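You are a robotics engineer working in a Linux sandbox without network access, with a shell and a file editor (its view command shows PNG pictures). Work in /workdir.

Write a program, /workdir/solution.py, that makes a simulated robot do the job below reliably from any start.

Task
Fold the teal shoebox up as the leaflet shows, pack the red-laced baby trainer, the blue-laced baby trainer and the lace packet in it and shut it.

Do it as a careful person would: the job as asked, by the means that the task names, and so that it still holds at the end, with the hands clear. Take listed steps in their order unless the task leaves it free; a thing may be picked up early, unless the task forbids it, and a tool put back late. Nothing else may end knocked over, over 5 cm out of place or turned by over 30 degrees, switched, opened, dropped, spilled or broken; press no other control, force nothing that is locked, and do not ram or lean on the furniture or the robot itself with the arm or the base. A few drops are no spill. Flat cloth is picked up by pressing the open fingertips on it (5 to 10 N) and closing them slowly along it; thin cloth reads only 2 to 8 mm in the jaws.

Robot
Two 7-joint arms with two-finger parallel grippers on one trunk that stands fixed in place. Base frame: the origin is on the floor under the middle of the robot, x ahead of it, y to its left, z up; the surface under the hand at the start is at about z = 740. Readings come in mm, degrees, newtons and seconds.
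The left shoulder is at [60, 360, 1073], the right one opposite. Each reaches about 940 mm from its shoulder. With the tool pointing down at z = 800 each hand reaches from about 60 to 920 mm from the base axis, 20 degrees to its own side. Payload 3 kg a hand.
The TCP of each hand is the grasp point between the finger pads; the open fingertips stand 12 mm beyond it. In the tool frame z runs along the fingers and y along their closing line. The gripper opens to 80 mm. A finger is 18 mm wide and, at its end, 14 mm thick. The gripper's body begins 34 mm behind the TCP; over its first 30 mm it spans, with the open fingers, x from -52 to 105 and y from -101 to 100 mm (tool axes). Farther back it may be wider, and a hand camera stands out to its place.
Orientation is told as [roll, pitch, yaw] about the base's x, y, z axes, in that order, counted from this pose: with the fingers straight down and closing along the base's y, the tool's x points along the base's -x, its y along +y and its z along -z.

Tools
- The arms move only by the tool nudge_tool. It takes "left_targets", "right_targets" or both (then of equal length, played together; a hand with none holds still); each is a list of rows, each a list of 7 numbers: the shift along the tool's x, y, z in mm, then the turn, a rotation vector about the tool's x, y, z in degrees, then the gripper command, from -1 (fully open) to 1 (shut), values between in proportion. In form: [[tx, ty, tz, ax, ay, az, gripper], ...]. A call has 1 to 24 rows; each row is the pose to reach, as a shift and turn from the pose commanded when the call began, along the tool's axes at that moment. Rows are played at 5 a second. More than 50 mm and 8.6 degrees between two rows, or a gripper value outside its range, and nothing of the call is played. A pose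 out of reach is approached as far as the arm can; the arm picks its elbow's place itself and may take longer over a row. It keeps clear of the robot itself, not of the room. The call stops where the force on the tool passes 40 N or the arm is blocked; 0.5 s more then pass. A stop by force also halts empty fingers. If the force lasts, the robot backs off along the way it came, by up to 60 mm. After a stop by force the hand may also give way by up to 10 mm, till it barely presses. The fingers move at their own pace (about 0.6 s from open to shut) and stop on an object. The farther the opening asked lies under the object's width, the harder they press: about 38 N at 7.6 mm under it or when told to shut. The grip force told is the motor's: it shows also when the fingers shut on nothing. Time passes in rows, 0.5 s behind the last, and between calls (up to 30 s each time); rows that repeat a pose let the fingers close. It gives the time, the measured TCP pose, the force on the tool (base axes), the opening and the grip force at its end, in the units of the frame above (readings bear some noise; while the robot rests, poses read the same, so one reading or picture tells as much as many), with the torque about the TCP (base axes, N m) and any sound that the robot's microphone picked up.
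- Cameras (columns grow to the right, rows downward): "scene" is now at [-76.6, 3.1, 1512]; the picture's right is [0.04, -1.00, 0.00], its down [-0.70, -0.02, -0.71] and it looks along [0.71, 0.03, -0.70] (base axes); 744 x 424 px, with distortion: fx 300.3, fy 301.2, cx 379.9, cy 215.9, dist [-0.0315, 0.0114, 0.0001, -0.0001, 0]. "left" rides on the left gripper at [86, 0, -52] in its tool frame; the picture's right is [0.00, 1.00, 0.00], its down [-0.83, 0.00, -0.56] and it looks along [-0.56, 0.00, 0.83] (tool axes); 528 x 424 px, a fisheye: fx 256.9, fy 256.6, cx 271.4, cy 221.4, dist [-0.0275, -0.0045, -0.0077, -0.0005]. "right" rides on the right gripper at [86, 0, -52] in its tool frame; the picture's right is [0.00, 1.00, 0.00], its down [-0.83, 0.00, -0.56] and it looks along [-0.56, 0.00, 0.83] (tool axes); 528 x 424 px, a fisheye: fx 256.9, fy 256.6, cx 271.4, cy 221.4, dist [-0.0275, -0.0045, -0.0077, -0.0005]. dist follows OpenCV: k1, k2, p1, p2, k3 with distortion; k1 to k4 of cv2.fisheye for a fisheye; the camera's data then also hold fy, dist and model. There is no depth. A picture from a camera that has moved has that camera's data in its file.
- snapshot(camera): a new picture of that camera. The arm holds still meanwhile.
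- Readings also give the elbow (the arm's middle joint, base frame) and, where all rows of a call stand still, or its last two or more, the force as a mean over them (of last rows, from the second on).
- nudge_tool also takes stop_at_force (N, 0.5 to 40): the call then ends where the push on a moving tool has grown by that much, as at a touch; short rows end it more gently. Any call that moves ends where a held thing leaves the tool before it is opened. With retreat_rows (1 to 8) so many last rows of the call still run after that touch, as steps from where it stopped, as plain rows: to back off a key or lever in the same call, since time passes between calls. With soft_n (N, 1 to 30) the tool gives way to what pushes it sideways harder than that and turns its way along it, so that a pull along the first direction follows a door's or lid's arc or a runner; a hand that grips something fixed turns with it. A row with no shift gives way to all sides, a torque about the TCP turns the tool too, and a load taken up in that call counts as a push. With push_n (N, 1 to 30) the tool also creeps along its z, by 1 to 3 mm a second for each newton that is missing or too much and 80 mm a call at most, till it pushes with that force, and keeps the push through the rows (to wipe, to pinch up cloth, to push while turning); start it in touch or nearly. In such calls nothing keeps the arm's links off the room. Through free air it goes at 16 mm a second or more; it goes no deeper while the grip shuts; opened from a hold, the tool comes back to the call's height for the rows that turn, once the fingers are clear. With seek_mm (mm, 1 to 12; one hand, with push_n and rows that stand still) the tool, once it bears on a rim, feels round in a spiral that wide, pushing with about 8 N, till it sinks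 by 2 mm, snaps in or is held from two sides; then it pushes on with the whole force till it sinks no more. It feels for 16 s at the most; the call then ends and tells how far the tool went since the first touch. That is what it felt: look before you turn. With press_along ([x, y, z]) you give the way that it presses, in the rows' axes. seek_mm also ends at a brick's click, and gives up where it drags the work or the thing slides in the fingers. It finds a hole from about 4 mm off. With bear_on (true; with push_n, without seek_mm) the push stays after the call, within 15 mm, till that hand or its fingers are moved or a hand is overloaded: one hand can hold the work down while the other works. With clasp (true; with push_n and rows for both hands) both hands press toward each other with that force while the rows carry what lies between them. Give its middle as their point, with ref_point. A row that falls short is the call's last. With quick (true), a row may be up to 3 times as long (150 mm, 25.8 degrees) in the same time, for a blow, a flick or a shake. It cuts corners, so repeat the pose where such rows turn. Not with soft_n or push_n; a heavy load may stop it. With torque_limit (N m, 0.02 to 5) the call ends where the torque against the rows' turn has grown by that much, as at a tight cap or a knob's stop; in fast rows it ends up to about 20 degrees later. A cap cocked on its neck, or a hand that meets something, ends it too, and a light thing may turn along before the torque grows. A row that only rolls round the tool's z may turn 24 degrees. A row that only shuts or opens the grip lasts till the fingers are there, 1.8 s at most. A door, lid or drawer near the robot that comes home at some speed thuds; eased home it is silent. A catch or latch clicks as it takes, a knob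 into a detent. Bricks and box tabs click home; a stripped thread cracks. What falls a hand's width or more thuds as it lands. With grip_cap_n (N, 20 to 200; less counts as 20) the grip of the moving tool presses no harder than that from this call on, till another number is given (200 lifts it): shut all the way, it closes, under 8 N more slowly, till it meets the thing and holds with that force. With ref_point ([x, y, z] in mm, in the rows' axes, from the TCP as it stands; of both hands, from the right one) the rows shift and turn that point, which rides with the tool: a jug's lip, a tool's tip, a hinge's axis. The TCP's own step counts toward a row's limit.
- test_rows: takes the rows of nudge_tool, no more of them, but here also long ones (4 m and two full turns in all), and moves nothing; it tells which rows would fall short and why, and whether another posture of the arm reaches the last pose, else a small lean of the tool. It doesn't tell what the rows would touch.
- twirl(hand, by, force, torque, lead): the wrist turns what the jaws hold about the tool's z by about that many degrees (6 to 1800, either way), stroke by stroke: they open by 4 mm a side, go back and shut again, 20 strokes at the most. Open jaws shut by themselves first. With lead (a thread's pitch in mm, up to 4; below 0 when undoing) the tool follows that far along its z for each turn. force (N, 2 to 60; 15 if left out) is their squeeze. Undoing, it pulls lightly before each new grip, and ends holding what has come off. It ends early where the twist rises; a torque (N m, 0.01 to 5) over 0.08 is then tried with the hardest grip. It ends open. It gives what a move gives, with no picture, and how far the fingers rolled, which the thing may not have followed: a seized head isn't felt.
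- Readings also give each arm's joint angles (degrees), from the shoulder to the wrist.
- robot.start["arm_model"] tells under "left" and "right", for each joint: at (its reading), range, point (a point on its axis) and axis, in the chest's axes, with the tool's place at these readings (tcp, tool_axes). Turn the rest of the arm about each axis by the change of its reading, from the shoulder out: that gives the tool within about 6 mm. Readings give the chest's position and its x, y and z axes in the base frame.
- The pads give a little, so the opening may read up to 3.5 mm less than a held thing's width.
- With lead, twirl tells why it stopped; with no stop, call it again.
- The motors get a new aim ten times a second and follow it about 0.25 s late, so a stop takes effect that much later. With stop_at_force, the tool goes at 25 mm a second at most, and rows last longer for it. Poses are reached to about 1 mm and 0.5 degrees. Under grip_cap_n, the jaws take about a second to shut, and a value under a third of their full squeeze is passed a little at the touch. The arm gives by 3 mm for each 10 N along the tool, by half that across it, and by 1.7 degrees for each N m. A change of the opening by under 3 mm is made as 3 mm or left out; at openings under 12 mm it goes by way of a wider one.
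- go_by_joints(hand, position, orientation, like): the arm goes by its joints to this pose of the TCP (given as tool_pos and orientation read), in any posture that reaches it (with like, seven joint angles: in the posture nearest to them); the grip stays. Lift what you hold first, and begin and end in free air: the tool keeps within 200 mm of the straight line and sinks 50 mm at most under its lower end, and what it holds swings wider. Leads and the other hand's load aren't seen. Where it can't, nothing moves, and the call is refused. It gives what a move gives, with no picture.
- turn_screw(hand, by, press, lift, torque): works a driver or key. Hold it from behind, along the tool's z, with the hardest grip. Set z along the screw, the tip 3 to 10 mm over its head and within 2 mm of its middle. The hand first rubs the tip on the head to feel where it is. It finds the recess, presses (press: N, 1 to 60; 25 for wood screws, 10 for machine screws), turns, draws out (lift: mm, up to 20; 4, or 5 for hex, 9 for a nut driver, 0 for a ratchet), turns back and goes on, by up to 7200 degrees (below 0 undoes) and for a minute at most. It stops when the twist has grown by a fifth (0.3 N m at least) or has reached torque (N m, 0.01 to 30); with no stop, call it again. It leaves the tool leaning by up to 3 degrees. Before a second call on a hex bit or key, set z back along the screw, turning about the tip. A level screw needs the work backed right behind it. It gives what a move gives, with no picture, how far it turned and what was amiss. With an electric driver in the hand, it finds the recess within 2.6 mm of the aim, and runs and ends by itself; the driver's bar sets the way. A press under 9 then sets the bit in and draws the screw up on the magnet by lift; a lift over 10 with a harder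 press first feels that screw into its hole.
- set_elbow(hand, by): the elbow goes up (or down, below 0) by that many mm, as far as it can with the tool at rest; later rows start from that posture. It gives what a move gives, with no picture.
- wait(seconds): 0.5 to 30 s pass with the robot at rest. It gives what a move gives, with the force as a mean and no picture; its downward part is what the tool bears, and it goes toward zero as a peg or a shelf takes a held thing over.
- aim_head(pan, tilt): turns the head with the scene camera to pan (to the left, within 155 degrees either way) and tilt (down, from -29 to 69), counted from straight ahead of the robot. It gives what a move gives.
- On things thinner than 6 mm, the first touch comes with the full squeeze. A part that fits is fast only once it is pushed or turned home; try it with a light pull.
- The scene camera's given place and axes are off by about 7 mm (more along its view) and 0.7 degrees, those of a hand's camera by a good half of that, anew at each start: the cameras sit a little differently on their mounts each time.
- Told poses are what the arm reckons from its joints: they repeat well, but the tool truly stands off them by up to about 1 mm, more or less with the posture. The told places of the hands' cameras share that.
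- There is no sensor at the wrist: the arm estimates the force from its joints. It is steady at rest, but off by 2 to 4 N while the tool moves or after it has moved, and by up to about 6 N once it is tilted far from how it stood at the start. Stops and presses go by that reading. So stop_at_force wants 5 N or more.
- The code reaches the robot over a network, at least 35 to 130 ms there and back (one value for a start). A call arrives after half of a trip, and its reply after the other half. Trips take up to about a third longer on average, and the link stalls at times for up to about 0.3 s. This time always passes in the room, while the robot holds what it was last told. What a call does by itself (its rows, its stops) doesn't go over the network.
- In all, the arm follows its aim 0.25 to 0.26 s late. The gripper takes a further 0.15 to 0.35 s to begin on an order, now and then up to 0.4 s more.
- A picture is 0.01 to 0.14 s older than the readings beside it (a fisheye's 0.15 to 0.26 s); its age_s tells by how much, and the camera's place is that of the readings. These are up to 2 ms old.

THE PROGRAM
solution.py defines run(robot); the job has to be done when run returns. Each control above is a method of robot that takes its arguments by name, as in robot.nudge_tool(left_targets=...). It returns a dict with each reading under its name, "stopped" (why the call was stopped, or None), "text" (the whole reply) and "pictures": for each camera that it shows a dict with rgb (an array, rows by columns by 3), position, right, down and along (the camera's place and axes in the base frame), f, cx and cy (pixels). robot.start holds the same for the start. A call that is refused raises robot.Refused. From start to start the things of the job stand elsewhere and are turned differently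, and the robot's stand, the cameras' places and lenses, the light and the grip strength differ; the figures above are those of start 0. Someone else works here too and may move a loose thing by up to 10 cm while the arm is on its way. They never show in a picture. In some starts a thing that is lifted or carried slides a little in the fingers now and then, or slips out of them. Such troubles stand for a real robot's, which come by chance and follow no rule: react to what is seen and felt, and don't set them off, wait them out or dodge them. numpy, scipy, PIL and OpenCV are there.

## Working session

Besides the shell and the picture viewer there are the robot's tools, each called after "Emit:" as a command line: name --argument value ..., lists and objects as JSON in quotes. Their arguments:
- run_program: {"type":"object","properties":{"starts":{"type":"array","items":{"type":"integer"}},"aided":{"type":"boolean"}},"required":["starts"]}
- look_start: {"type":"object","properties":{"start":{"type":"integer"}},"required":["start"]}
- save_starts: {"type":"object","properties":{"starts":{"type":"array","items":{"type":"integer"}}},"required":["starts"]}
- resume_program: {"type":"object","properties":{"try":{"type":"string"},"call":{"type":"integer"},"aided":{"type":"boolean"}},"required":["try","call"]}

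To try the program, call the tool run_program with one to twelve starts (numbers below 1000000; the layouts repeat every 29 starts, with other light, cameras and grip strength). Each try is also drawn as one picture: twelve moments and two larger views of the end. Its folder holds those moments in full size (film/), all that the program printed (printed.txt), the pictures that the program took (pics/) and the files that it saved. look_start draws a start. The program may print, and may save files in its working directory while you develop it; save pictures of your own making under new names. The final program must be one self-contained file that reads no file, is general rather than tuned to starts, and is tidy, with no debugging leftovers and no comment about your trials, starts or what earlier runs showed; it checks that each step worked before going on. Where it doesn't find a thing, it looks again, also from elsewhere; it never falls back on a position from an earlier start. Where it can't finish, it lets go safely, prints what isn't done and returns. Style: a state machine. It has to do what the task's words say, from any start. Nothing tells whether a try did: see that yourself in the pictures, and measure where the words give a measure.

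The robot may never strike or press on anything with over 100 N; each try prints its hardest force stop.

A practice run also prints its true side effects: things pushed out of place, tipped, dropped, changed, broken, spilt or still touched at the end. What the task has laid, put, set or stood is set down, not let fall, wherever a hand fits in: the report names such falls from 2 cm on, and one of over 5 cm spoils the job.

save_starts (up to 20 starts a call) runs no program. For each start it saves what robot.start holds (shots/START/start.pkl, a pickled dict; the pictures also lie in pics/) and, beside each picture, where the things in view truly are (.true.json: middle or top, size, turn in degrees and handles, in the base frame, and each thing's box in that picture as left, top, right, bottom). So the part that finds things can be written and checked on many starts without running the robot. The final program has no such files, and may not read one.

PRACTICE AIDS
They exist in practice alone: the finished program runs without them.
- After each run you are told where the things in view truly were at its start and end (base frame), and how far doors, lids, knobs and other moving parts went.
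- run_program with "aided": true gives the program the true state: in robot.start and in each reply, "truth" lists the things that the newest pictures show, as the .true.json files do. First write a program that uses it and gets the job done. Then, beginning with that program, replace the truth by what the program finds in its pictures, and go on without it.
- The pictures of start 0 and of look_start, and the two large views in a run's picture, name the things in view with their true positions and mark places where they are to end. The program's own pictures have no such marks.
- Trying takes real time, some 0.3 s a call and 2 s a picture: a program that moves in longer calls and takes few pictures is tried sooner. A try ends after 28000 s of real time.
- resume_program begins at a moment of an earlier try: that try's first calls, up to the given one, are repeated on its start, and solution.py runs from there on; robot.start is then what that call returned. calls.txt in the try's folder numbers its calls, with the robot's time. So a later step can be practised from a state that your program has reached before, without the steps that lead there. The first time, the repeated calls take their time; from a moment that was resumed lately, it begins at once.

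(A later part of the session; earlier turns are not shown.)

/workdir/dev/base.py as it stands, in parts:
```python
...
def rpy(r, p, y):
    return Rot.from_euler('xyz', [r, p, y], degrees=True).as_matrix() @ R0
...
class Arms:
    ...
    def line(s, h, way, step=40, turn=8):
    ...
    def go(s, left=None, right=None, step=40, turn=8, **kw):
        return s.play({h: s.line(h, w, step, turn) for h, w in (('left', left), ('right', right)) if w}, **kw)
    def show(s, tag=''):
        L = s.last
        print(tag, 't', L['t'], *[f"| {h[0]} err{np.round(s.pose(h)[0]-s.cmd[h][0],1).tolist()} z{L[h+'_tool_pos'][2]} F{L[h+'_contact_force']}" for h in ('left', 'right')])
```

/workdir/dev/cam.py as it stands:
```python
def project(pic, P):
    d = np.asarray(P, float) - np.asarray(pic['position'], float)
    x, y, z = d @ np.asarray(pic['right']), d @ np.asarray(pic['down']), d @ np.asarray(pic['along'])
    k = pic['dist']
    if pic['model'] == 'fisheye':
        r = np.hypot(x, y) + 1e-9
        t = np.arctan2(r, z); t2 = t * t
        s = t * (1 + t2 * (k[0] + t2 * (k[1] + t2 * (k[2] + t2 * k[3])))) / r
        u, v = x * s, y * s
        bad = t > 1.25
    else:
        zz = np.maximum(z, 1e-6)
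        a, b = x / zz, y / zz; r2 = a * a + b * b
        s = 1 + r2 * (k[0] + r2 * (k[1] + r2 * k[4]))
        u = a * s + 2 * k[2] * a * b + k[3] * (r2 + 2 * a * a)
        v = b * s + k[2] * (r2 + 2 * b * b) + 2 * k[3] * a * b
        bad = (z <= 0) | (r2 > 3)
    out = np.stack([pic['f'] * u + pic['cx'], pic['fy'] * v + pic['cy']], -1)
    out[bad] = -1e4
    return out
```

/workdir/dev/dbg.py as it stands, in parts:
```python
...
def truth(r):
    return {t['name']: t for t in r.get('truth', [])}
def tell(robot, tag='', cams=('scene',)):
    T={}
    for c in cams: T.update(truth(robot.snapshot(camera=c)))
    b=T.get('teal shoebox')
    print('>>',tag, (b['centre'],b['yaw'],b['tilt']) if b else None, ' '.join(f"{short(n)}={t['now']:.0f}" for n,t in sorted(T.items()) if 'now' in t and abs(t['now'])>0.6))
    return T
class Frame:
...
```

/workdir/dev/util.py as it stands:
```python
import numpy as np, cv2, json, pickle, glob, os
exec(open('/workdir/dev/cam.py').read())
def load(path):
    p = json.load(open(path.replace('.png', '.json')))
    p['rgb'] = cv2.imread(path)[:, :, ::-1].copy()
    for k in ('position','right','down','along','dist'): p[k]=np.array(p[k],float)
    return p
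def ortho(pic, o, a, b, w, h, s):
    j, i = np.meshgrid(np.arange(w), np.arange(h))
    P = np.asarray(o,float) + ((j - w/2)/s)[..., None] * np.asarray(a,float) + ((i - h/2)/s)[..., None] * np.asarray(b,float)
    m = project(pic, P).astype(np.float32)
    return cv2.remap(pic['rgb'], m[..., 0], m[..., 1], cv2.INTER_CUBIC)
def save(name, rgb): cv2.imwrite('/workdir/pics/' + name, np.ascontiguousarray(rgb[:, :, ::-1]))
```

```bash
cd /workdir; cat > dev/kin.py <<'EOF'
import numpy as np, pickle
from scipy.spatial.transform import Rotation as Rot
AM = pickle.load(open('/workdir/shots/0/start.pkl','rb'))['arm_model']
CH = np.array([0,0,1073.])
def fk(h, q):
    m=AM[h]; R=np.eye(3); t=np.zeros(3); pts=[]; axs=[]
    for i in range(7):
        p=np.array(m['point'][i]); a=np.array(m['axis'][i]); a=a/np.linalg.norm(a)
        pts.append(R@p+t+CH); axs.append(R@a)
        Q=Rot.from_rotvec(a*np.radians(q[i]-m['at'][i])).as_matrix()
        t=R@(p-Q@p)+t; R=R@Q
    return R@np.array(m['tcp'])+t+CH, R@np.array(m['tool_axes']).T, np.array(pts), np.array(axs)
def ik(h, q, p, R, it=30):
    q=np.array(q,float); lo,hi=np.array(AM[h]['range']).T
    for _ in range(it):
        t,Rt,P,Ax=fk(h,q)
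        e=np.r_[(p-t)/300, Rot.from_matrix(R@Rt.T).as_rotvec()]
        if np.linalg.norm(e)<1e-4: break
        J=np.vstack([np.cross(Ax,t-P).T/300,Ax.T])
        e*=min(1,0.3/np.linalg.norm(e))
        q=np.clip(q+np.degrees(J.T@np.linalg.solve(J@J.T+1e-4*np.eye(6),e)),lo,hi)
    return q, np.linalg.norm(p-fk(h,q)[0])
def hand_boxes(gap):
    g=gap/2; B=[]
    for s in (1,-1):
        B+= [('tip',(0,s*(g+6.2),3.5),(9,6.2,8.7),1),('fmid',(0,s*(g+14),-11),(10,6,6),1),('fbase',(0,s*(g+18),-25),(11,7.5,9),1)]
    B+=[('body',(0,0,-68),(20,100,34),10),('body',(0,0,-76),(31,40,24),10),('block',(-41,0,-61),(11,16,19),1),('cam',(92,0,-62),(16,15,16),6),('cam',(55,0,-80),(28,5,12),4),
        ('l7',(0,0,-130),(44,44,30),28),('l7',(0,-60,-133),(24,32,21),12),('l6',(0,0,-205),(46,46,52),42)]
    return B
def sd_box(P,c,hs,r):
    d=np.abs(P-np.array(c))-(np.array(hs)-r)
    return np.linalg.norm(np.maximum(d,0),axis=-1)+np.minimum(d.max(-1),0)-r
def box_pts(c,hs,r,step=5):
    g=[np.linspace(-x,x,max(2,int(2*x/step)+1)) for x in hs]
    P=np.stack(np.meshgrid(*g),-1).reshape(-1,3); P=P[(np.abs(np.abs(P)-hs)<1e-6).any(1)]
    core=np.clip(P,-(np.array(hs)-r),np.array(hs)-r); d=P-core
    return core+d/np.linalg.norm(d,axis=1)[:,None]*r+c
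def capsules(h,q):
    t,R,P,A=fk(h,q); W=P[5]; a5=A[4]*np.sign(A[4]@(W-P[3])); a6=A[5]
    T=t-R[:,2]*207
    return [('l6',W,T,46),('l6',W-a6*10,W+a6*10,48),('l5',W-a5*384,W-a5*200,56),('l5',W-a5*200+a6*SIDE*.4,W+a6*SIDE,42),('l4',P[3]-A[3]*40,P[3]+A[3]*40,58)]
SIDE=80
def sd_cap(P,a,b,r):
    d=b-a; s=np.clip((P-a)@d/(d@d),0,1); return np.linalg.norm(P-a-s[:,None]*d,axis=1)-r
_c={}
def pair_dists(ql,qr,gl=0,gr=0,poses=None):
    S={}
    for h,q,g in (('left',ql,gl),('right',qr,gr)):
        t,R=fk(h,q)[:2] if poses is None else poses[h]
        if g not in _c: _c[g]=[(b,box_pts(np.array(b[1],float),b[2],b[3],8)) for b in hand_boxes(g)]
        S[h]=[(b[0],pts@R.T+t,0,(lambda X,b=b,R=R,t=t: sd_box((X-t)@R,*b[1:]))) for b,pts in _c[g]]
        S[h]+=[(n,np.linspace(a,b,20),r,(lambda X,a=a,b=b,r=r: sd_cap(X,a,b,r))) for n,a,b,r in capsules(h,q)]
    out={}
    for n1,p1,r1,f1 in S['left']:
        for n2,p2,r2,f2 in S['right']:
            d=(f1(p2).min()-r2) if (r2 or len(p2)<len(p1)) and not r1 else f2(p1).min()-r1
            k=(n1,n2); out[k]=min(out.get(k,1e9),d)
    return out
EOF
cat > /tmp/a.py <<'EOF'
import sys; sys.path.insert(0,'/workdir/dev')
import kin; from kin import *
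from base import rpy
D=pickle.load(open('/workdir/runs/013_start0/clear.pkl','rb'))
for k,d in enumerate(D):
    if 'err' in d: print(k,'ERR'); continue
    L=d['L']; short=np.linalg.norm(d['goal']-L['right_tool_pos'])
    kind='touch' if L['stopped'] else ('short' if short>4 else 'free')
    if kind!='short': continue
    poses={h:(np.array(L[h+'_tool_pos']),rpy(*L[h+'_orientation'])) for h in ('left','right')}
    s=''
    for kin.SIDE in (80,-80):
        o=pair_dists(L['left_joint angles'],L['right_joint angles'],poses=poses)
        s+=' | '+' '.join(f'{a}-{b}:{v:.0f}' for (a,b),v in sorted(o.items(),key=lambda x:x[1])[:3 if kin.SIDE>0 else 1])
    print(k,kind,s)
EOF
python3 /tmp/a.py
```

```text
3 short  | cam-body:-1 body-block:14 body-l7:26 | cam-body:-1
10 short  | block-cam:45 body-cam:65 l7-cam:71 | l5-l6:13
11 short  | cam-body:-10 cam-block:-0 cam-l7:19 | cam-body:-10
13 short  | l6-body:22 block-body:30 l7-body:39 | l6-body:22
16 short  | body-block:13 body-body:28 l7-body:42 | body-block:13
19 short  | body-cam:-8 block-body:39 block-cam:40 | body-cam:-8
20 short  | block-body:0 block-l7:23 body-body:24 | block-body:0
22 short  | l5-l6:70 l6-l6:75 l5-l5:76 | l5-l6:19
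23 short  | body-body:15 cam-cam:41 cam-l7:57 | body-body:15
25 short  | block-body:45 l6-l7:50 body-body:58 | l5-l6:20
26 short  | cam-l5:11 l7-l5:53 body-block:55 | body-block:55
27 short  | body-body:11 l6-l5:14 l7-l5:28 | body-body:11
28 short  | cam-cam:51 cam-l5:61 body-cam:62 | cam-cam:51
29 short  | block-body:65 l6-l5:84 body-body:87 | block-body:65
30 short  | block-body:45 body-body:47 fbase-body:63 | block-body:45
31 short  | body-body:9 l7-body:32 body-fbase:71 | body-body:9
32 short  | l6-body:35 l7-body:37 body-body:45 | l5-l6:15
36 short  | cam-block:35 cam-body:39 cam-l7:45 | l5-l6:12
39 short  | block-body:5 body-body:26 l7-body:28 | block-body:5
40 short  | block-block:48 l6-l6:64 block-l7:66 | l5-l6:9
44 short  | block-block:1 l7-block:18 body-block:21 | block-block:1
45 short  | l5-l5:79 l5-l6:91 l6-l5:108 | l5-l6:68
46 short  | l7-l6:189 l6-l6:193 body-l6:198 | l5-l5:81
48 short  | l6-l6:3 l7-l6:19 block-block:26 | l6-l5:-35
49 short  | l7-l6:33 body-block:37 body-l6:42 | l5-l5:-13
50 short  | cam-l5:70 l6-l6:81 cam-body:93 | l5-l6:29
51 short  | body-body:195 l7-l6:217 l6-l6:217 | l5-l5:105
52 short  | body-body:221 l7-body:244 l6-body:254 | l5-l5:144
53 short  | body-body:118 body-l6:132 l7-l6:133 | l5-l5:39
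54 short  | body-body:118 l7-l6:145 body-l6:145 | l5-l5:55
55 short  | body-body:129 l7-l6:161 l7-body:162 | l5-l5:66
56 short  | l6-l6:74 body-cam:87 l7-l6:88 | l5-l5:4
57 short  | body-body:137 l6-l6:156 l6-body:168 | l5-l5:76
```

```bash
cd /workdir; sed -i "s/W-a5\*200+a6\*SIDE\*.4,W+a6\*SIDE,42/W-a5*200+a6*SIDE[h]*.4,W+a6*SIDE[h],42/; s/^SIDE=80/SIDE={'left':-80,'right':80}/" dev/kin.py
python3 -c "
exec(open('dev/util.py').read())
c,s=np.cos(np.radians(1.1)),np.sin(np.radians(1.1))
ims=[]
for n in (16,18):
    p=load(f'runs/003_start0/pics/{n:03d}_left.png'); print(p['position'])
p=load('runs/003_start0/pics/000_left.png')
im=ortho(p,[587+190*c,45+190*s,748],[s,-c,0],[-c,-s,0],1200,960,4)
for k in range(-140,141,20):
    cv2.line(im,(600+4*k,945),(600+4*k,960),(255,255,0),1); cv2.putText(im,str(k),(590+4*k,940),0,.4,(255,255,0))
for k in range(80,301,20):
    r=480-(k-190)*4; cv2.line(im,(0,r),(15,r),(255,255,0),1); cv2.putText(im,str(k),(17,r+4),0,.4,(255,255,0))
save('z.png',im)
for s in range(29):
    for c in ['scene','left','right']:
        for t in json.load(open(f'shots/{s}/pics/000_{c}.true.json'))['things']:
            if s==4 and any(k in t['name'] for k in ('tuck','lid','shoebox')) and 'pivot' in t: print(t['name'][13:],t['centre'],t['pivot'],t.get('handles'))
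" | sort -u
```

```text
[590.7 -55.1 968. ]
[591.7 150.5 968.1]
front wall [447.0, 37.0, 747.0] [475.0, 37.0, 747.0] None
left back ear [614.0, 145.0, 747.0] [616.0, 120.0, 747.0] [[610.0, 164.0, 747.0]]
left inner wall [531.0, 213.0, 747.0] [531.0, 185.0, 747.0] [[531.0, 233.0, 747.0]]
left outer wall [531.0, 151.0, 747.0] [531.0, 123.0, 747.0] None
left wall top [531.0, 182.0, 747.0] [531.0, 180.0, 747.0] None
right back ear [613.0, -71.0, 747.0] [615.0, -47.0, 747.0] [[609.0, -91.0, 747.0]]
right front ear [447.0, -71.0, 747.0] [445.0, -46.0, 747.0] [[451.0, -90.0, 747.0]]
right inner wall [530.0, -139.0, 747.0] [530.0, -111.0, 747.0] [[530.0, -159.0, 747.0]]
right lid wing [700.0, -62.0, 747.0] [698.0, -41.0, 747.0] [[712.0, -82.0, 747.0]]
right outer wall [530.0, -78.0, 747.0] [530.0, -49.0, 747.0] None
right wall top [530.0, -108.0, 747.0] [530.0, -106.0, 747.0] None
```

View /workdir/pics/z.png

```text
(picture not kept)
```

```bash
cd /workdir; cat > dev/boxm.py <<'EOF'
import numpy as np, cv2
from scipy.spatial.transform import Rotation as Rot
from kin import hand_boxes, sd_box, box_pts
def mir(P): return [(-u,v) for u,v in P][::-1]
EAR=[(83,57.5),(136,57.5),(136,95),(112,109),(83,111)]
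PANELS={'base':(None,None,None,[(-85.5,-56),(85.5,-56),(85.5,56),(-85.5,56)]),
 'front':('base',(0,-56),(-1,0),[(-83,-113),(-10,-113),(-7,-106),(0,-103),(7,-106),(10,-113),(83,-113),(83,-56),(-83,-56)]),
 'back':('base',(0,56),(1,0),[(-83,56),(83,56),(83,113),(-83,113)]),
 'lid':('back',(0,113),(1,0),[(-78.5,113),(78.5,113),(78.5,218),(73.5,222.5),(-73.5,222.5),(-78.5,218)]),
 'tuck':('lid',(0,222.5),(1,0),[(-73.5,222.5),(73.5,222.5),(73,255),(67,269),(54,275),(-54,275),(-67,269),(-73,255)])}
for n,s in (('R',1),('L',-1)):
    f=(lambda P:P) if s>0 else mir
    PANELS[n+'fe']=('front',(83*s,0),(0,-s),f([(u,-v) for u,v in EAR][::-1]))
    PANELS[n+'be']=('back',(83*s,0),(0,-s),f(EAR))
    PANELS[n+'out']=('base',(85.5*s,0),(0,-s),f([(85.5,-56),(142.5,-56),(142.5,56),(85.5,56)]))
    PANELS[n+'top']=(n+'out',(142.5*s,0),(0,-s),f([(142.5,-54),(147.7,-54),(147.7,54),(142.5,54)]))
    PANELS[n+'in']=(n+'top',(147.7*s,0),(0,-s),f([(147.7,-54),(204,-51),(204,51),(147.7,54)]))
    PANELS[n+'wing']=('lid',(78.5*s,0),(0,-s),f([(78.5,114),(88,116),(100,124),(112,137),(127,162),(127,200),(78.5,218)]))
def xf(ang):
    T={'base':(np.eye(3),np.zeros(3))}
    for n,(par,o,a,_) in PANELS.items():
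        if par is None: continue
        Q=Rot.from_rotvec(np.array([*a,0.])*np.radians(ang.get(n,0))).as_matrix(); o=np.array([*o,0.8])
        R,t=T[par]; T[n]=(R@Q,R@(o-Q@o)+t)
    return T
def pt(ang,n,u,v,w=0.8):
    R,t=xf(ang)[n]; return R@np.array([u,v,w])+t
SAMP={}
for n,(_,_,_,P) in PANELS.items():
    P=np.array(P,np.float32); lo,hi=P.min(0),P.max(0)
    G=[(u,v) for u in np.arange(lo[0],hi[0],4) for v in np.arange(lo[1],hi[1],4) if cv2.pointPolygonTest(P,(float(u),float(v)),False)>0]
    for a,b in zip(P,np.roll(P,-1,0)): G+=list(np.linspace(a,b,int(np.linalg.norm(b-a)/2)+2))
    SAMP[n]=np.c_[np.array(G),np.full(len(G),0.8)]
_hp={}
def clear(ang,p,R,gap=0,edge=None):
    """distances hand part -> panel, box frame"""
    T=xf(ang); out={}; B=hand_boxes(gap)
    for n,S in SAMP.items():
        X=(S@T[n][0].T+T[n][1]-p)@R
        for b in B:
            k=('finger' if b[0] in('tip','fmid','fbase') else b[0],n); out[k]=min(out.get(k,1e9),sd_box(X,*b[1:]).min()-0.8)
    if gap not in _hp: _hp[gap]=[(b[0],box_pts(np.array(b[1],float),b[2],b[3],6)) for b in B]
    for n,P in _hp[gap]:
        X=P@R.T+p; d=X[:,2] if edge is None else np.maximum(X[:,2],edge[1]-X[:,:2]@np.array(edge[0]))
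        k=('finger' if n in('tip','fmid','fbase') else n,'table'); out[k]=min(out.get(k,1e9),d.min())
    return out
def hh(a,b):
    out={}
    for x,y in ((a,b),(b,a)):
        B=hand_boxes(x[2])
        if y[2] not in _hp: _hp[y[2]]=[(q[0],box_pts(np.array(q[1],float),q[2],q[3],6)) for q in hand_boxes(y[2])]
        for n,P in _hp[y[2]]:
            X=(P@y[1].T+y[0]-x[0])@x[1]
            for q in B:
                d=sd_box(X,*q[1:]).min()-(20 if n in('body','l7','l6') and q[0] in('body','l7','l6') else 0)
                k=(q[0],n) if x is a else (n,q[0]); out[k]=min(out.get(k,1e9),d)
    return out
def top(o,n=4,lim=12): return ' '.join(f'{a}-{b}:{v:.0f}' for (a,b),v in sorted(o.items(),key=lambda x:x[1])[:n] if v<lim)
def rot(axis,deg):
    a=np.array(axis,float); return Rot.from_rotvec(a/np.linalg.norm(a)*np.radians(deg)).as_matrix()
def tl(cam_dir,lean_dir=0,lean=0):
    return rot([-np.sin(np.radians(lean_dir)),np.cos(np.radians(lean_dir)),0],lean)@rot([0,0,1],cam_dir)@np.diag([1.,-1,-1])
def support(R,n,gap=0):
    """tool-frame fingertip point farthest along n"""
    C=np.array([(x,y*(gap/2+12.4),z) for x in(-9,9) for y in(-1,1) for z in(12.2,)]); s=(C@R.T)@np.array(n,float)
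    return C[s>s.max()-0.3].mean(0)
def draw(ang,hands,view=(-60,30),size=520,scale=1.1,centre=(0,20,70)):
    az,el=np.radians(view); d=np.array([np.cos(az)*np.cos(el),np.sin(az)*np.cos(el),np.sin(el)])
    r=np.cross([0,0,1],d); r/=np.linalg.norm(r); up=np.cross(d,r); T=xf(ang); pts=[]; col=[]
    for n,S in SAMP.items():
        X=S@T[n][0].T+T[n][1]; sh=.55+.45*abs(T[n][0][:,2]@np.array([.3,.5,.8])); pts.append(X); col.append(np.tile(np.array([170,170,60])*sh,(len(X),1)))
    for (p,R,gap),c in zip(hands,([90,90,230],[230,140,90])):
        for b in hand_boxes(gap):
            X=box_pts(np.array(b[1],float),b[2],b[3],2.5); nn=(X-b[1])/np.array(b[2]); nn=nn**5; nn/=np.linalg.norm(nn,axis=1)[:,None]
            pts.append(X@R.T+p); col.append(np.array(c)*(.55+.45*np.abs(nn@R.T@np.array([.3,.5,.8])))[:,None])
    X=np.vstack(pts)-centre; C=np.vstack(col); im=np.full((size,size,3),255,np.uint8)
    for i in np.argsort(X@d): cv2.circle(im,(int(size/2+scale*X[i]@r),int(size/2-scale*X[i]@up)),3,C[i].tolist(),-1)
    return im
EOF
cd dev; cat > /tmp/a.py <<'EOF'
import sys; sys.path.insert(0,'/workdir/dev')
from boxm import *
RL=tl(135,135,22); pl=np.array([-45,28,1.6])-RL@support(RL,[0,0,-1])
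for RR in (tl(0,0,20),tl(180,0,40),tl(-45,-45,22)):
  print()
  for a in (60,90,120,140,155):
    ang={'front':a}; T=xf(ang)['front'][0]; n=T[:,2]
    pr=pt(ang,'front',30,-104,0)-RR@support(RR,n)
    print(a,'L',top(clear(ang,pl,RL)),'| R',top(clear(ang,pr,RR)),'|',top(hh((pl,RL,0),(pr,RR,0)),2))
EOF
python3 /tmp/a.py
```

```text
60 L finger-base:0 finger-table:2 | R finger-front:-5 | 
90 L finger-base:0 finger-table:2 | R finger-front:0 | 
120 L finger-base:0 body-Lfe:1 finger-table:2 body-front:8 | R finger-front:1 | 
140 L finger-base:0 finger-table:2 body-Lfe:8 | R finger-front:1 | body-body:5
155 L finger-base:0 finger-table:2 finger-front:10 | R finger-front:1 | body-body:-3

60 L finger-base:0 finger-table:2 | R finger-front:-4 block-Rfe:-2 body-front:12 | 
90 L finger-base:0 finger-table:2 | R finger-front:-2 block-Rfe:2 | 
120 L finger-base:0 body-Lfe:1 finger-table:2 body-front:8 | R finger-front:1 block-Rfe:9 | 
140 L finger-base:0 finger-table:2 body-Lfe:8 | R finger-front:1 block-Rfe:11 | 
155 L finger-base:0 finger-table:2 finger-front:10 | R finger-front:1 | body-body:9

60 L finger-base:0 finger-table:2 | R finger-front:-1 | 
90 L finger-base:0 finger-table:2 | R finger-front:1 | 
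120 L finger-base:0 body-Lfe:1 finger-table:2 body-front:8 | R finger-front:1 | 
140 L finger-base:0 finger-table:2 body-Lfe:8 | R finger-front:1 | 
155 L finger-base:0 finger-table:2 finger-front:10 | R finger-front:0 | 
```

```bash
cd /workdir; tail -2 runs/012_start0/calls.txt; cat > dev/head.py <<'EOF'
import sys; sys.path.insert(0,'/workdir/dev')
from boxm import xf, pt, tl, support
EOF
cat > dev/e1.py <<'EOF'
def run(robot):
    A = Arms(robot)
    def frame(c='right'):
        b=truth(robot.snapshot(camera=c))['teal shoebox']; print(b['centre'],b['yaw'],b['tilt']); return Frame(b['centre'],b['yaw'])
    def P(R,p,n,g=1): return (F(*(np.array(p)-R@support(R,n))),F.R@R,g)
    F=frame('scene')
    A.go(left=[(A.cmd['left'][0]+[0,0,60],)],right=[(A.cmd['right'][0]+[-20,0,0],),(A.cmd['right'][0]+[-20,-30,80],)])
    RL=tl(150,135,22); RR=tl(-45,-30,22); dn=[0,0,-1]
    A.go(left=[P(RL,(-25,30,60),dn),P(RL,(-25,30,8),dn)]); A.go(left=[P(RL,(-25,30,-5),dn)],step=5)
    def W(a,r=46):
        return P(RR,pt({'front':a},'front',15,-56-r,0),xf({'front':a})['front'][0][:,2])
    rest=27
    for a in (60,75,90,105,120,135,150):
        r0=pt({'front':rest},'front',15,-113,0)
        A.go(right=[P(RR,(15,min(r0[1],-56)-15,max(4,r0[2]-20)),[0,1,0])])
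        A.go(right=[P(RR,(15,min(r0[1],-56)-3,max(4,r0[2]-20)),[0,1,0])]+[W(x) for x in np.arange(max(rest+15,55),a+1,5)]+[W(a)],step=8)
        A.show(f"{a}: {ang(robot,'right','front wall')}")
        A.go(right=[W(x) for x in np.arange(a,max(a-75,45),-10)]+[P(RR,(15,-130,30),[0,1,0])],step=8)
        rest=ang(robot,'right','front wall')[0]; print('rest',rest); F=frame()
    robot.wait(seconds=30); print('later',ang(robot,'right','front wall'))
EOF
cat dev/head.py dev/base.py dev/dbg.py dev/e1.py > solution.py
```

```text
56 107.5 s snapshot
57 107.6 s snapshot
```

Emit:
resume_program --try "012_start0" --call 55 --aided true

```text
start 0: the program ran to its end; ended at 201 s after 48 calls; force stops 0; side effects: baby box is still touched; baby box left front ear is still touched; picture: runs/014_start0/film.png
truly, at the start (base frame, mm): teal shoebox middle [587.0, 45.0, 747.0], turned -89.0 degrees; red-laced baby trainer middle [775.0, 321.0, 766.0], turned -49.0 degrees; teal shoebox inside top [591.0, 45.0, 748.0], turned -89.0 degrees; blue-laced baby trainer middle [774.0, -246.0, 766.0], turned 23.0 degrees; lace packet middle [658.0, -275.0, 755.0], turned 89.0 degrees; teal shoebox right inner wall middle [590.0, -130.0, 747.0], turned to -0.0 degrees (shut 90.0, open 0.0); teal shoebox left back ear middle [669.0, 155.0, 747.0], turned to 0.0 degrees (shut 90.0, open 0.0); teal shoebox left wall top middle [585.0, 191.0, 747.0], turned to -0.0 degrees (shut 90.0, open 0.0); teal shoebox left inner wall middle [585.0, 221.0, 747.0], turned to -0.0 degrees (shut 90.0, open 0.0); teal shoebox left outer wall middle [586.0, 160.0, 747.0], turned to 0.0 degrees (shut 90.0, open 0.0); teal shoebox right wall top middle [590.0, -100.0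, 747.0], turned to -0.0 degrees (shut 90.0, open 0.0); teal shoebox right front ear middle [506.0, -64.0, 747.0], turned to -0.0 degrees (shut 90.0, open 0.0); teal shoebox left lid wing middle [755.0, 147.0, 747.0], turned to 0.0 degrees (shut 90.0, open 0.0); teal shoebox right outer wall middle [589.0, -69.0, 747.0], turned to 0.0 degrees (shut 90.0, open 0.0); teal shoebox left front ear middle [503.0, 152.0, 747.0], turned to -0.0 degrees (shut 90.0, open 0.0); teal shoebox back wall middle [672.0, 47.0, 747.0], turned to -0.0 degrees (shut 90.0, open 0.0)
truly, at the end (base frame, mm): teal shoebox middle [546.0, 50.0, 747.0], turned -76.0 degrees; red-laced baby trainer middle [775.0, 320.0, 766.0], turned -49.0 degrees; teal shoebox inside top [550.0, 51.0, 748.0], turned -76.0 degrees; blue-laced baby trainer middle [774.0, -247.0, 766.0], turned 23.0 degrees; lace packet middle [659.0, -276.0, 755.0], turned 89.0 degrees; teal shoebox front wall middle [505.0, 39.0, 772.0], turned to 118.1 degrees (shut 90.0, open 0.0); teal shoebox back wall middle [628.0, 71.0, 747.0], turned to 0.0 degrees (shut 90.0, open 0.0); teal shoebox left outer wall middle [518.0, 161.0, 747.0], turned to 0.0 degrees (shut 90.0, open 0.0); teal shoebox left front ear middle [476.0, 144.0, 771.0], turned to -2.4 degrees (shut 90.0, open 0.0); teal shoebox left back ear middle [599.0, 175.0, 747.0], turned to 1.2 degrees (shut 90.0, open 0.0); packing kit board middle [662.0, 46.0, 743.0], turned -89.0 degrees; teal shoebox left wall top middle [510.0, 191.0, 747.0], turned to 0.0 degrees (shut 90.0, open 0.0); teal shoebox right front ear middle [529.0, -66.0, 772.0], turned to -5.1 degrees (shut 90.0, open 0.0); teal shoebox right outer wall middle [575.0, -61.0, 747.0], turned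 to 0.0 degrees (shut 90.0, open 0.0); teal shoebox left inner wall middle [502.0, 220.0, 747.0], turned to -0.0 degrees (shut 90.0, open 0.0); teal shoebox right back ear middle [653.0, -34.0, 747.0], turned to 0.0 degrees (shut 90.0, open 0.0)
truly, parts that move: teal shoebox right inner wall turns from 90 (shut) to 0 (open) degrees: -0 at the start, -0 to -0 on the way, -0 at the end; teal shoebox left back ear turns from 90 (shut) to 0 (open) degrees: 0 at the start, 0 to 2.1 on the way, 1.2 at the end; teal shoebox left wall top turns from 90 (shut) to 0 (open) degrees: -0 at the start, -0 to -0 on the way, 0 at the end; teal shoebox left inner wall turns from 90 (shut) to 0 (open) degrees: -0 at the start, -0 to -0 on the way, -0 at the end; teal shoebox left outer wall turns from 90 (shut) to 0 (open) degrees: 0 at the start, 0 to 2.2 on the way, 0 at the end; teal shoebox right wall top turns from 90 (shut) to 0 (open) degrees: -0 at the start, -0 to -0 on the way, 0 at the end; teal shoebox right front ear turns from 90 (shut) to 0 (open) degrees: -0 at the start, -16.4 to -0 on the way, -5.1 at the end; teal shoebox left lid wing turns from 90 (shut) to 0 (open) degrees: 0 at the start, 0 to 1.3 on the way, 1.3 at the end
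[539.0, 50.0, 747.0] -79.0 0
60: [63.4] t 117.0 | l err[-1.6, -0.1, 5.4] z762.2 F[-6.5, 3.4, 27.6] | r err[-0.6, 0.6, 0.7] z796.2 F[-1.4, -1.5, -3.3]
rest 30.7
[539.0, 50.0, 747.0] -79.0 0
75: [75.4] t 123.3 | l err[-1.3, -0.2, 5.5] z762.3 F[-5.8, 3.0, 27.0] | r err[-0.6, 0.5, 0.5] z800.8 F[-2.3, -1.0, -2.9]
rest 36.5
[540.0, 50.0, 747.0] -79.0 0
90: [89.7] t 130.7 | l err[-1.0, -0.6, 5.5] z762.3 F[-4.9, 2.5, 26.6] | r err[-1.0, 0.4, 0.4] z802.5 F[-1.4, -1.4, -3.3]
rest 44.7
[540.0, 50.0, 747.0] -79.0 0
105: [98.7] t 139.1 | l err[1.3, 0.3, 5.5] z762.3 F[-0.4, 0.9, 23.3] | r err[-2.0, -0.4, 1.5] z802.2 F[-4.9, -4.4, -0.7]
rest 98.5
[543.0, 50.0, 747.0] -78.0 0
120: [114.5] t 146.3 | l err[3.0, 1.5, 5.5] z762.3 F[2.5, 4.3, 22.1] | r err[-1.2, -0.1, 0.5] z796.8 F[-0.5, -2.3, -0.1]
rest 114.5
[546.0, 51.0, 747.0] -76.0 0
135: [134.5] t 155.6 | l err[2.7, 1.4, 5.4] z762.2 F[3.1, 4.1, 21.4] | r err[-0.4, 0.5, 0.7] z789.8 F[-2.3, 0.8, -0.4]
rest 117.2
[546.0, 51.0, 747.0] -76.0 0
150: [146.2] t 165.1 | l err[2.7, 1.3, 5.4] z762.2 F[3.1, 3.8, 21.2] | r err[-1.5, -0.0, 2.4] z782.2 F[-7.5, -5.0, 3.3]
rest 118.1
[546.0, 50.0, 747.0] -76.0 0
later [118.1]
```

```bash
cd /workdir; tail -2 runs/014_start0/calls.txt; cat > dev/e1.py <<'EOF'
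def run(robot):
    A = Arms(robot)
    F=Frame([546,50],-76)
    p=A.cmd['left'][0]
    A.go(left=[(p+F.R@[0,15,12],),(p+F.R@[0,50,20],),(p+F.R@[-60,60,150],)],step=10)
    for k in range(3):
        tell(robot,'free',('right',)); robot.wait(seconds=20)
EOF
cat dev/head.py dev/base.py dev/dbg.py dev/e1.py > solution.py
```

```text
102 201.3 s wait
103 201.4 s snapshot
```

Emit:
resume_program --try "014_start0" --call 102 --aided true

```text
start 0: the program ran to its end; ended at 268 s after 7 calls; force stops 0; side effects: none; picture: runs/015_start0/film.png
truly, at the start (base frame, mm): teal shoebox middle [587.0, 45.0, 747.0], turned -89.0 degrees; red-laced baby trainer middle [775.0, 321.0, 766.0], turned -49.0 degrees; teal shoebox inside top [591.0, 45.0, 748.0], turned -89.0 degrees; blue-laced baby trainer middle [774.0, -246.0, 766.0], turned 23.0 degrees; lace packet middle [658.0, -275.0, 755.0], turned 89.0 degrees; teal shoebox right inner wall middle [590.0, -130.0, 747.0], turned to -0.0 degrees (shut 90.0, open 0.0); teal shoebox left back ear middle [669.0, 155.0, 747.0], turned to 0.0 degrees (shut 90.0, open 0.0); teal shoebox left wall top middle [585.0, 191.0, 747.0], turned to -0.0 degrees (shut 90.0, open 0.0); teal shoebox left inner wall middle [585.0, 221.0, 747.0], turned to -0.0 degrees (shut 90.0, open 0.0); teal shoebox left outer wall middle [586.0, 160.0, 747.0], turned to 0.0 degrees (shut 90.0, open 0.0); teal shoebox right wall top middle [590.0, -100.0, 747.0], turned to -0.0 degrees (shut 90.0, open 0.0); teal shoebox right front ear middle [506.0, -64.0, 747.0], turned to -0.0 degrees (shut 90.0, open 0.0); teal shoebox left lid wing middle [755.0, 147.0, 747.0], turned to 0.0 degrees (shut 90.0, open 0.0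); teal shoebox right outer wall middle [589.0, -69.0, 747.0], turned to 0.0 degrees (shut 90.0, open 0.0); teal shoebox left front ear middle [503.0, 152.0, 747.0], turned to -0.0 degrees (shut 90.0, open 0.0); teal shoebox back wall middle [672.0, 47.0, 747.0], turned to -0.0 degrees (shut 90.0, open 0.0)
truly, at the end (base frame, mm): teal shoebox middle [553.0, 52.0, 747.0], turned -76.0 degrees; red-laced baby trainer middle [775.0, 320.0, 766.0], turned -49.0 degrees; teal shoebox inside top [557.0, 53.0, 748.0], turned -76.0 degrees; blue-laced baby trainer middle [774.0, -247.0, 766.0], turned 23.0 degrees; lace packet middle [659.0, -276.0, 755.0], turned 89.0 degrees; teal shoebox front wall middle [494.0, 36.0, 775.0], turned to 79.4 degrees (shut 90.0, open 0.0); teal shoebox right front ear middle [519.0, -69.0, 773.0], turned to -5.1 degrees (shut 90.0, open 0.0); teal shoebox left front ear middle [466.0, 141.0, 773.0], turned to -2.5 degrees (shut 90.0, open 0.0); teal shoebox left back ear middle [607.0, 177.0, 748.0], turned to 1.2 degrees (shut 90.0, open 0.0); teal shoebox left outer wall middle [525.0, 162.0, 747.0], turned to 0.0 degrees (shut 90.0, open 0.0); teal shoebox left wall top middle [517.0, 192.0, 747.0], turned to 0.0 degrees (shut 90.0, open 0.0); teal shoebox back wall middle [635.0, 73.0, 747.0], turned to 0.0 degrees (shut 90.0, open 0.0); teal shoebox left lid wing middle [693.0, 189.0, 747.0], turned to 1.3 degrees (shut 90.0, open 0.0); teal shoebox right outer wall middle [582.0, -59.0, 747.0], turned to 0.0 degrees (shut 90.0, open 0.0); teal shoebox left inner wall middle [510.0, 222.0, 747.0], turned to -0.0 degrees (shut 90.0, open 0.0); packing kit board middle [662.0, 46.0, 743.0], turned -89.0 degrees
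truly, parts that move: teal shoebox right inner wall turns from 90 (shut) to 0 (open) degrees: -0 at the start, -0 to -0 on the way, -0 at the end; teal shoebox left back ear turns from 90 (shut) to 0 (open) degrees: 0 at the start, 0 to 1.2 on the way, 1.2 at the end; teal shoebox left wall top turns from 90 (shut) to 0 (open) degrees: -0 at the start, -0 to -0 on the way, 0 at the end; teal shoebox left inner wall turns from 90 (shut) to 0 (open) degrees: -0 at the start, -0 to -0 on the way, -0 at the end; teal shoebox left outer wall turns from 90 (shut) to 0 (open) degrees: 0 at the start, 0 to 0.4 on the way, 0 at the end; teal shoebox right wall top turns from 90 (shut) to 0 (open) degrees: -0 at the start, -0 to -0 on the way, 0 at the end; teal shoebox right front ear turns from 90 (shut) to 0 (open) degrees: -0 at the start, -16.4 to -0 on the way, -5.1 at the end; teal shoebox left lid wing turns from 90 (shut) to 0 (open) degrees: 0 at the start, 0 to 1.3 on the way, 1.3 at the end
>> free ([553.0, 52.0, 747.0], -76.0, 0) Fw=79 LBe=1 LFe=-2 Llidwing=1 RFe=-5
>> free ([553.0, 52.0, 747.0], -76.0, 0) Fw=79 LBe=1 LFe=-2 Llidwing=1 RFe=-5
>> free ([553.0, 52.0, 747.0], -76.0, 0) Fw=79 LBe=1 LFe=-2 Llidwing=1 RFe=-5
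```

```bash
cd /workdir
cat > /tmp/a.py <<'EOF'
import sys; sys.path.insert(0,'/workdir/dev')
from boxm import *
from kin import *
Q0={h:AM[h]['at'] for h in AM}
def arms(F,L,Rr,q):
    o,Rf=F
    for h,(p,R,g) in (('left',L),('right',Rr)):
        q[h],e=ik(h,q[h],o+Rf@p,Rf@R,80)
        if e>1: print('IK',h,e)
    d=pair_dists(q['left'],q['right'],L[2],Rr[2])
    return {k:v-(20 if k[0][0] in 'l' and k[1][0]=='l' or set(k)<= {'body','l7','l6','l5','l4'} else 0) for k,v in d.items()}
for edge in (390,445):
  F=(np.array([edge+75,10,746.]),rot([0,0,1],-90))
  for RL,RR,hu,pu in ((tl(135,135,22),tl(-45,-45,24),-5,25),(tl(120,130,22),tl(-60,-50,24),-5,25),(tl(150,150,22),tl(-30,-30,24),-5,25)):
    q=dict(Q0); print()
    pl=np.array([hu,45,1.6])-RL@support(RL,[0,0,-1])
    for a in (60,90,120,150,166):
        ang={'front':a}; n=xf(ang)['front'][0][:,2]
        pr=pt(ang,'front',pu,-102,0)-RR@support(RR,n)
        print(a,'L',top(clear(ang,pl,RL),3,20),'| R',top(clear(ang,pr,RR),3,20),'|',top(arms(F,(pl,RL,0),(pr,RR,0),q),2,40))
EOF
python3 /tmp/a.py 2>&1 | sed 's/finger-base:0 finger-table:2//'
```

```text
60 L  finger-back:2 | R finger-front:-2 | 
90 L  finger-back:2 | R finger-front:1 | 
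120 L  finger-back:2 | R finger-front:1 | l5-l7:37 block-block:38
150 L  finger-back:2 | R finger-front:0 | block-block:7 l5-l6:13
166 L  finger-back:2 | R finger-front:1 finger-base:11 finger-table:13 | block-block:1 l5-l6:14

60 L finger-base:1 finger-back:2 finger-table:2 | R finger-front:-2 | 
90 L finger-base:1 finger-back:2 finger-table:2 | R finger-front:1 | 
120 L finger-base:1 finger-back:2 finger-table:2 | R finger-front:1 | l5-l7:34 l5-l6:36
150 L finger-base:1 finger-back:2 finger-table:2 | R finger-front:0 finger-base:16 finger-table:18 | block-block:20 l5-l6:26
166 L finger-base:1 finger-back:2 finger-table:2 | R finger-front:1 finger-base:12 finger-table:13 | block-block:2 l5-l6:9

60 L finger-base:0 finger-back:1 finger-table:2 | R finger-front:-3 | 
90 L finger-base:0 finger-back:1 finger-table:2 | R finger-front:1 | 
120 L body-front:-5 finger-base:0 finger-back:1 | R finger-front:1 | l5-l7:34 l5-l6:38
150 L finger-base:0 finger-back:1 finger-table:2 | R finger-front:1 | l5-l6:16 block-body:18
166 L finger-base:0 finger-back:1 finger-table:2 | R finger-front:1 finger-base:11 finger-table:13 | body-block:12 block-body:14

60 L  finger-back:2 | R finger-front:-2 | 
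90 L  finger-back:2 | R finger-front:1 | 
120 L  finger-back:2 | R finger-front:1 | l5-l7:38 block-block:38
150 L  finger-back:2 | R finger-front:0 | block-block:7 l5-l6:14
166 L  finger-back:2 | R finger-front:1 finger-base:11 finger-table:13 | block-block:1 l5-l6:15

60 L finger-base:1 finger-back:2 finger-table:2 | R finger-front:-2 | 
90 L finger-base:1 finger-back:2 finger-table:2 | R finger-front:1 | 
120 L finger-base:1 finger-back:2 finger-table:2 | R finger-front:1 | l5-l7:34 l5-l6:36
150 L finger-base:1 finger-back:2 finger-table:2 | R finger-front:0 finger-base:16 finger-table:18 | block-block:20 l5-l6:27
166 L finger-base:1 finger-back:2 finger-table:2 | R finger-front:1 finger-base:12 finger-table:13 | block-block:2 l5-l6:10

60 L finger-base:0 finger-back:1 finger-table:2 | R finger-front:-3 | 
90 L finger-base:0 finger-back:1 finger-table:2 | R finger-front:1 | 
120 L body-front:-5 finger-base:0 finger-back:1 | R finger-front:1 | l5-l7:35 l5-l6:39
150 L finger-base:0 finger-back:1 finger-table:2 | R finger-front:1 | l5-l6:18 block-body:18
166 L finger-base:0 finger-back:1 finger-table:2 | R finger-front:1 finger-base:11 finger-table:13 | body-block:12 block-body:14
```

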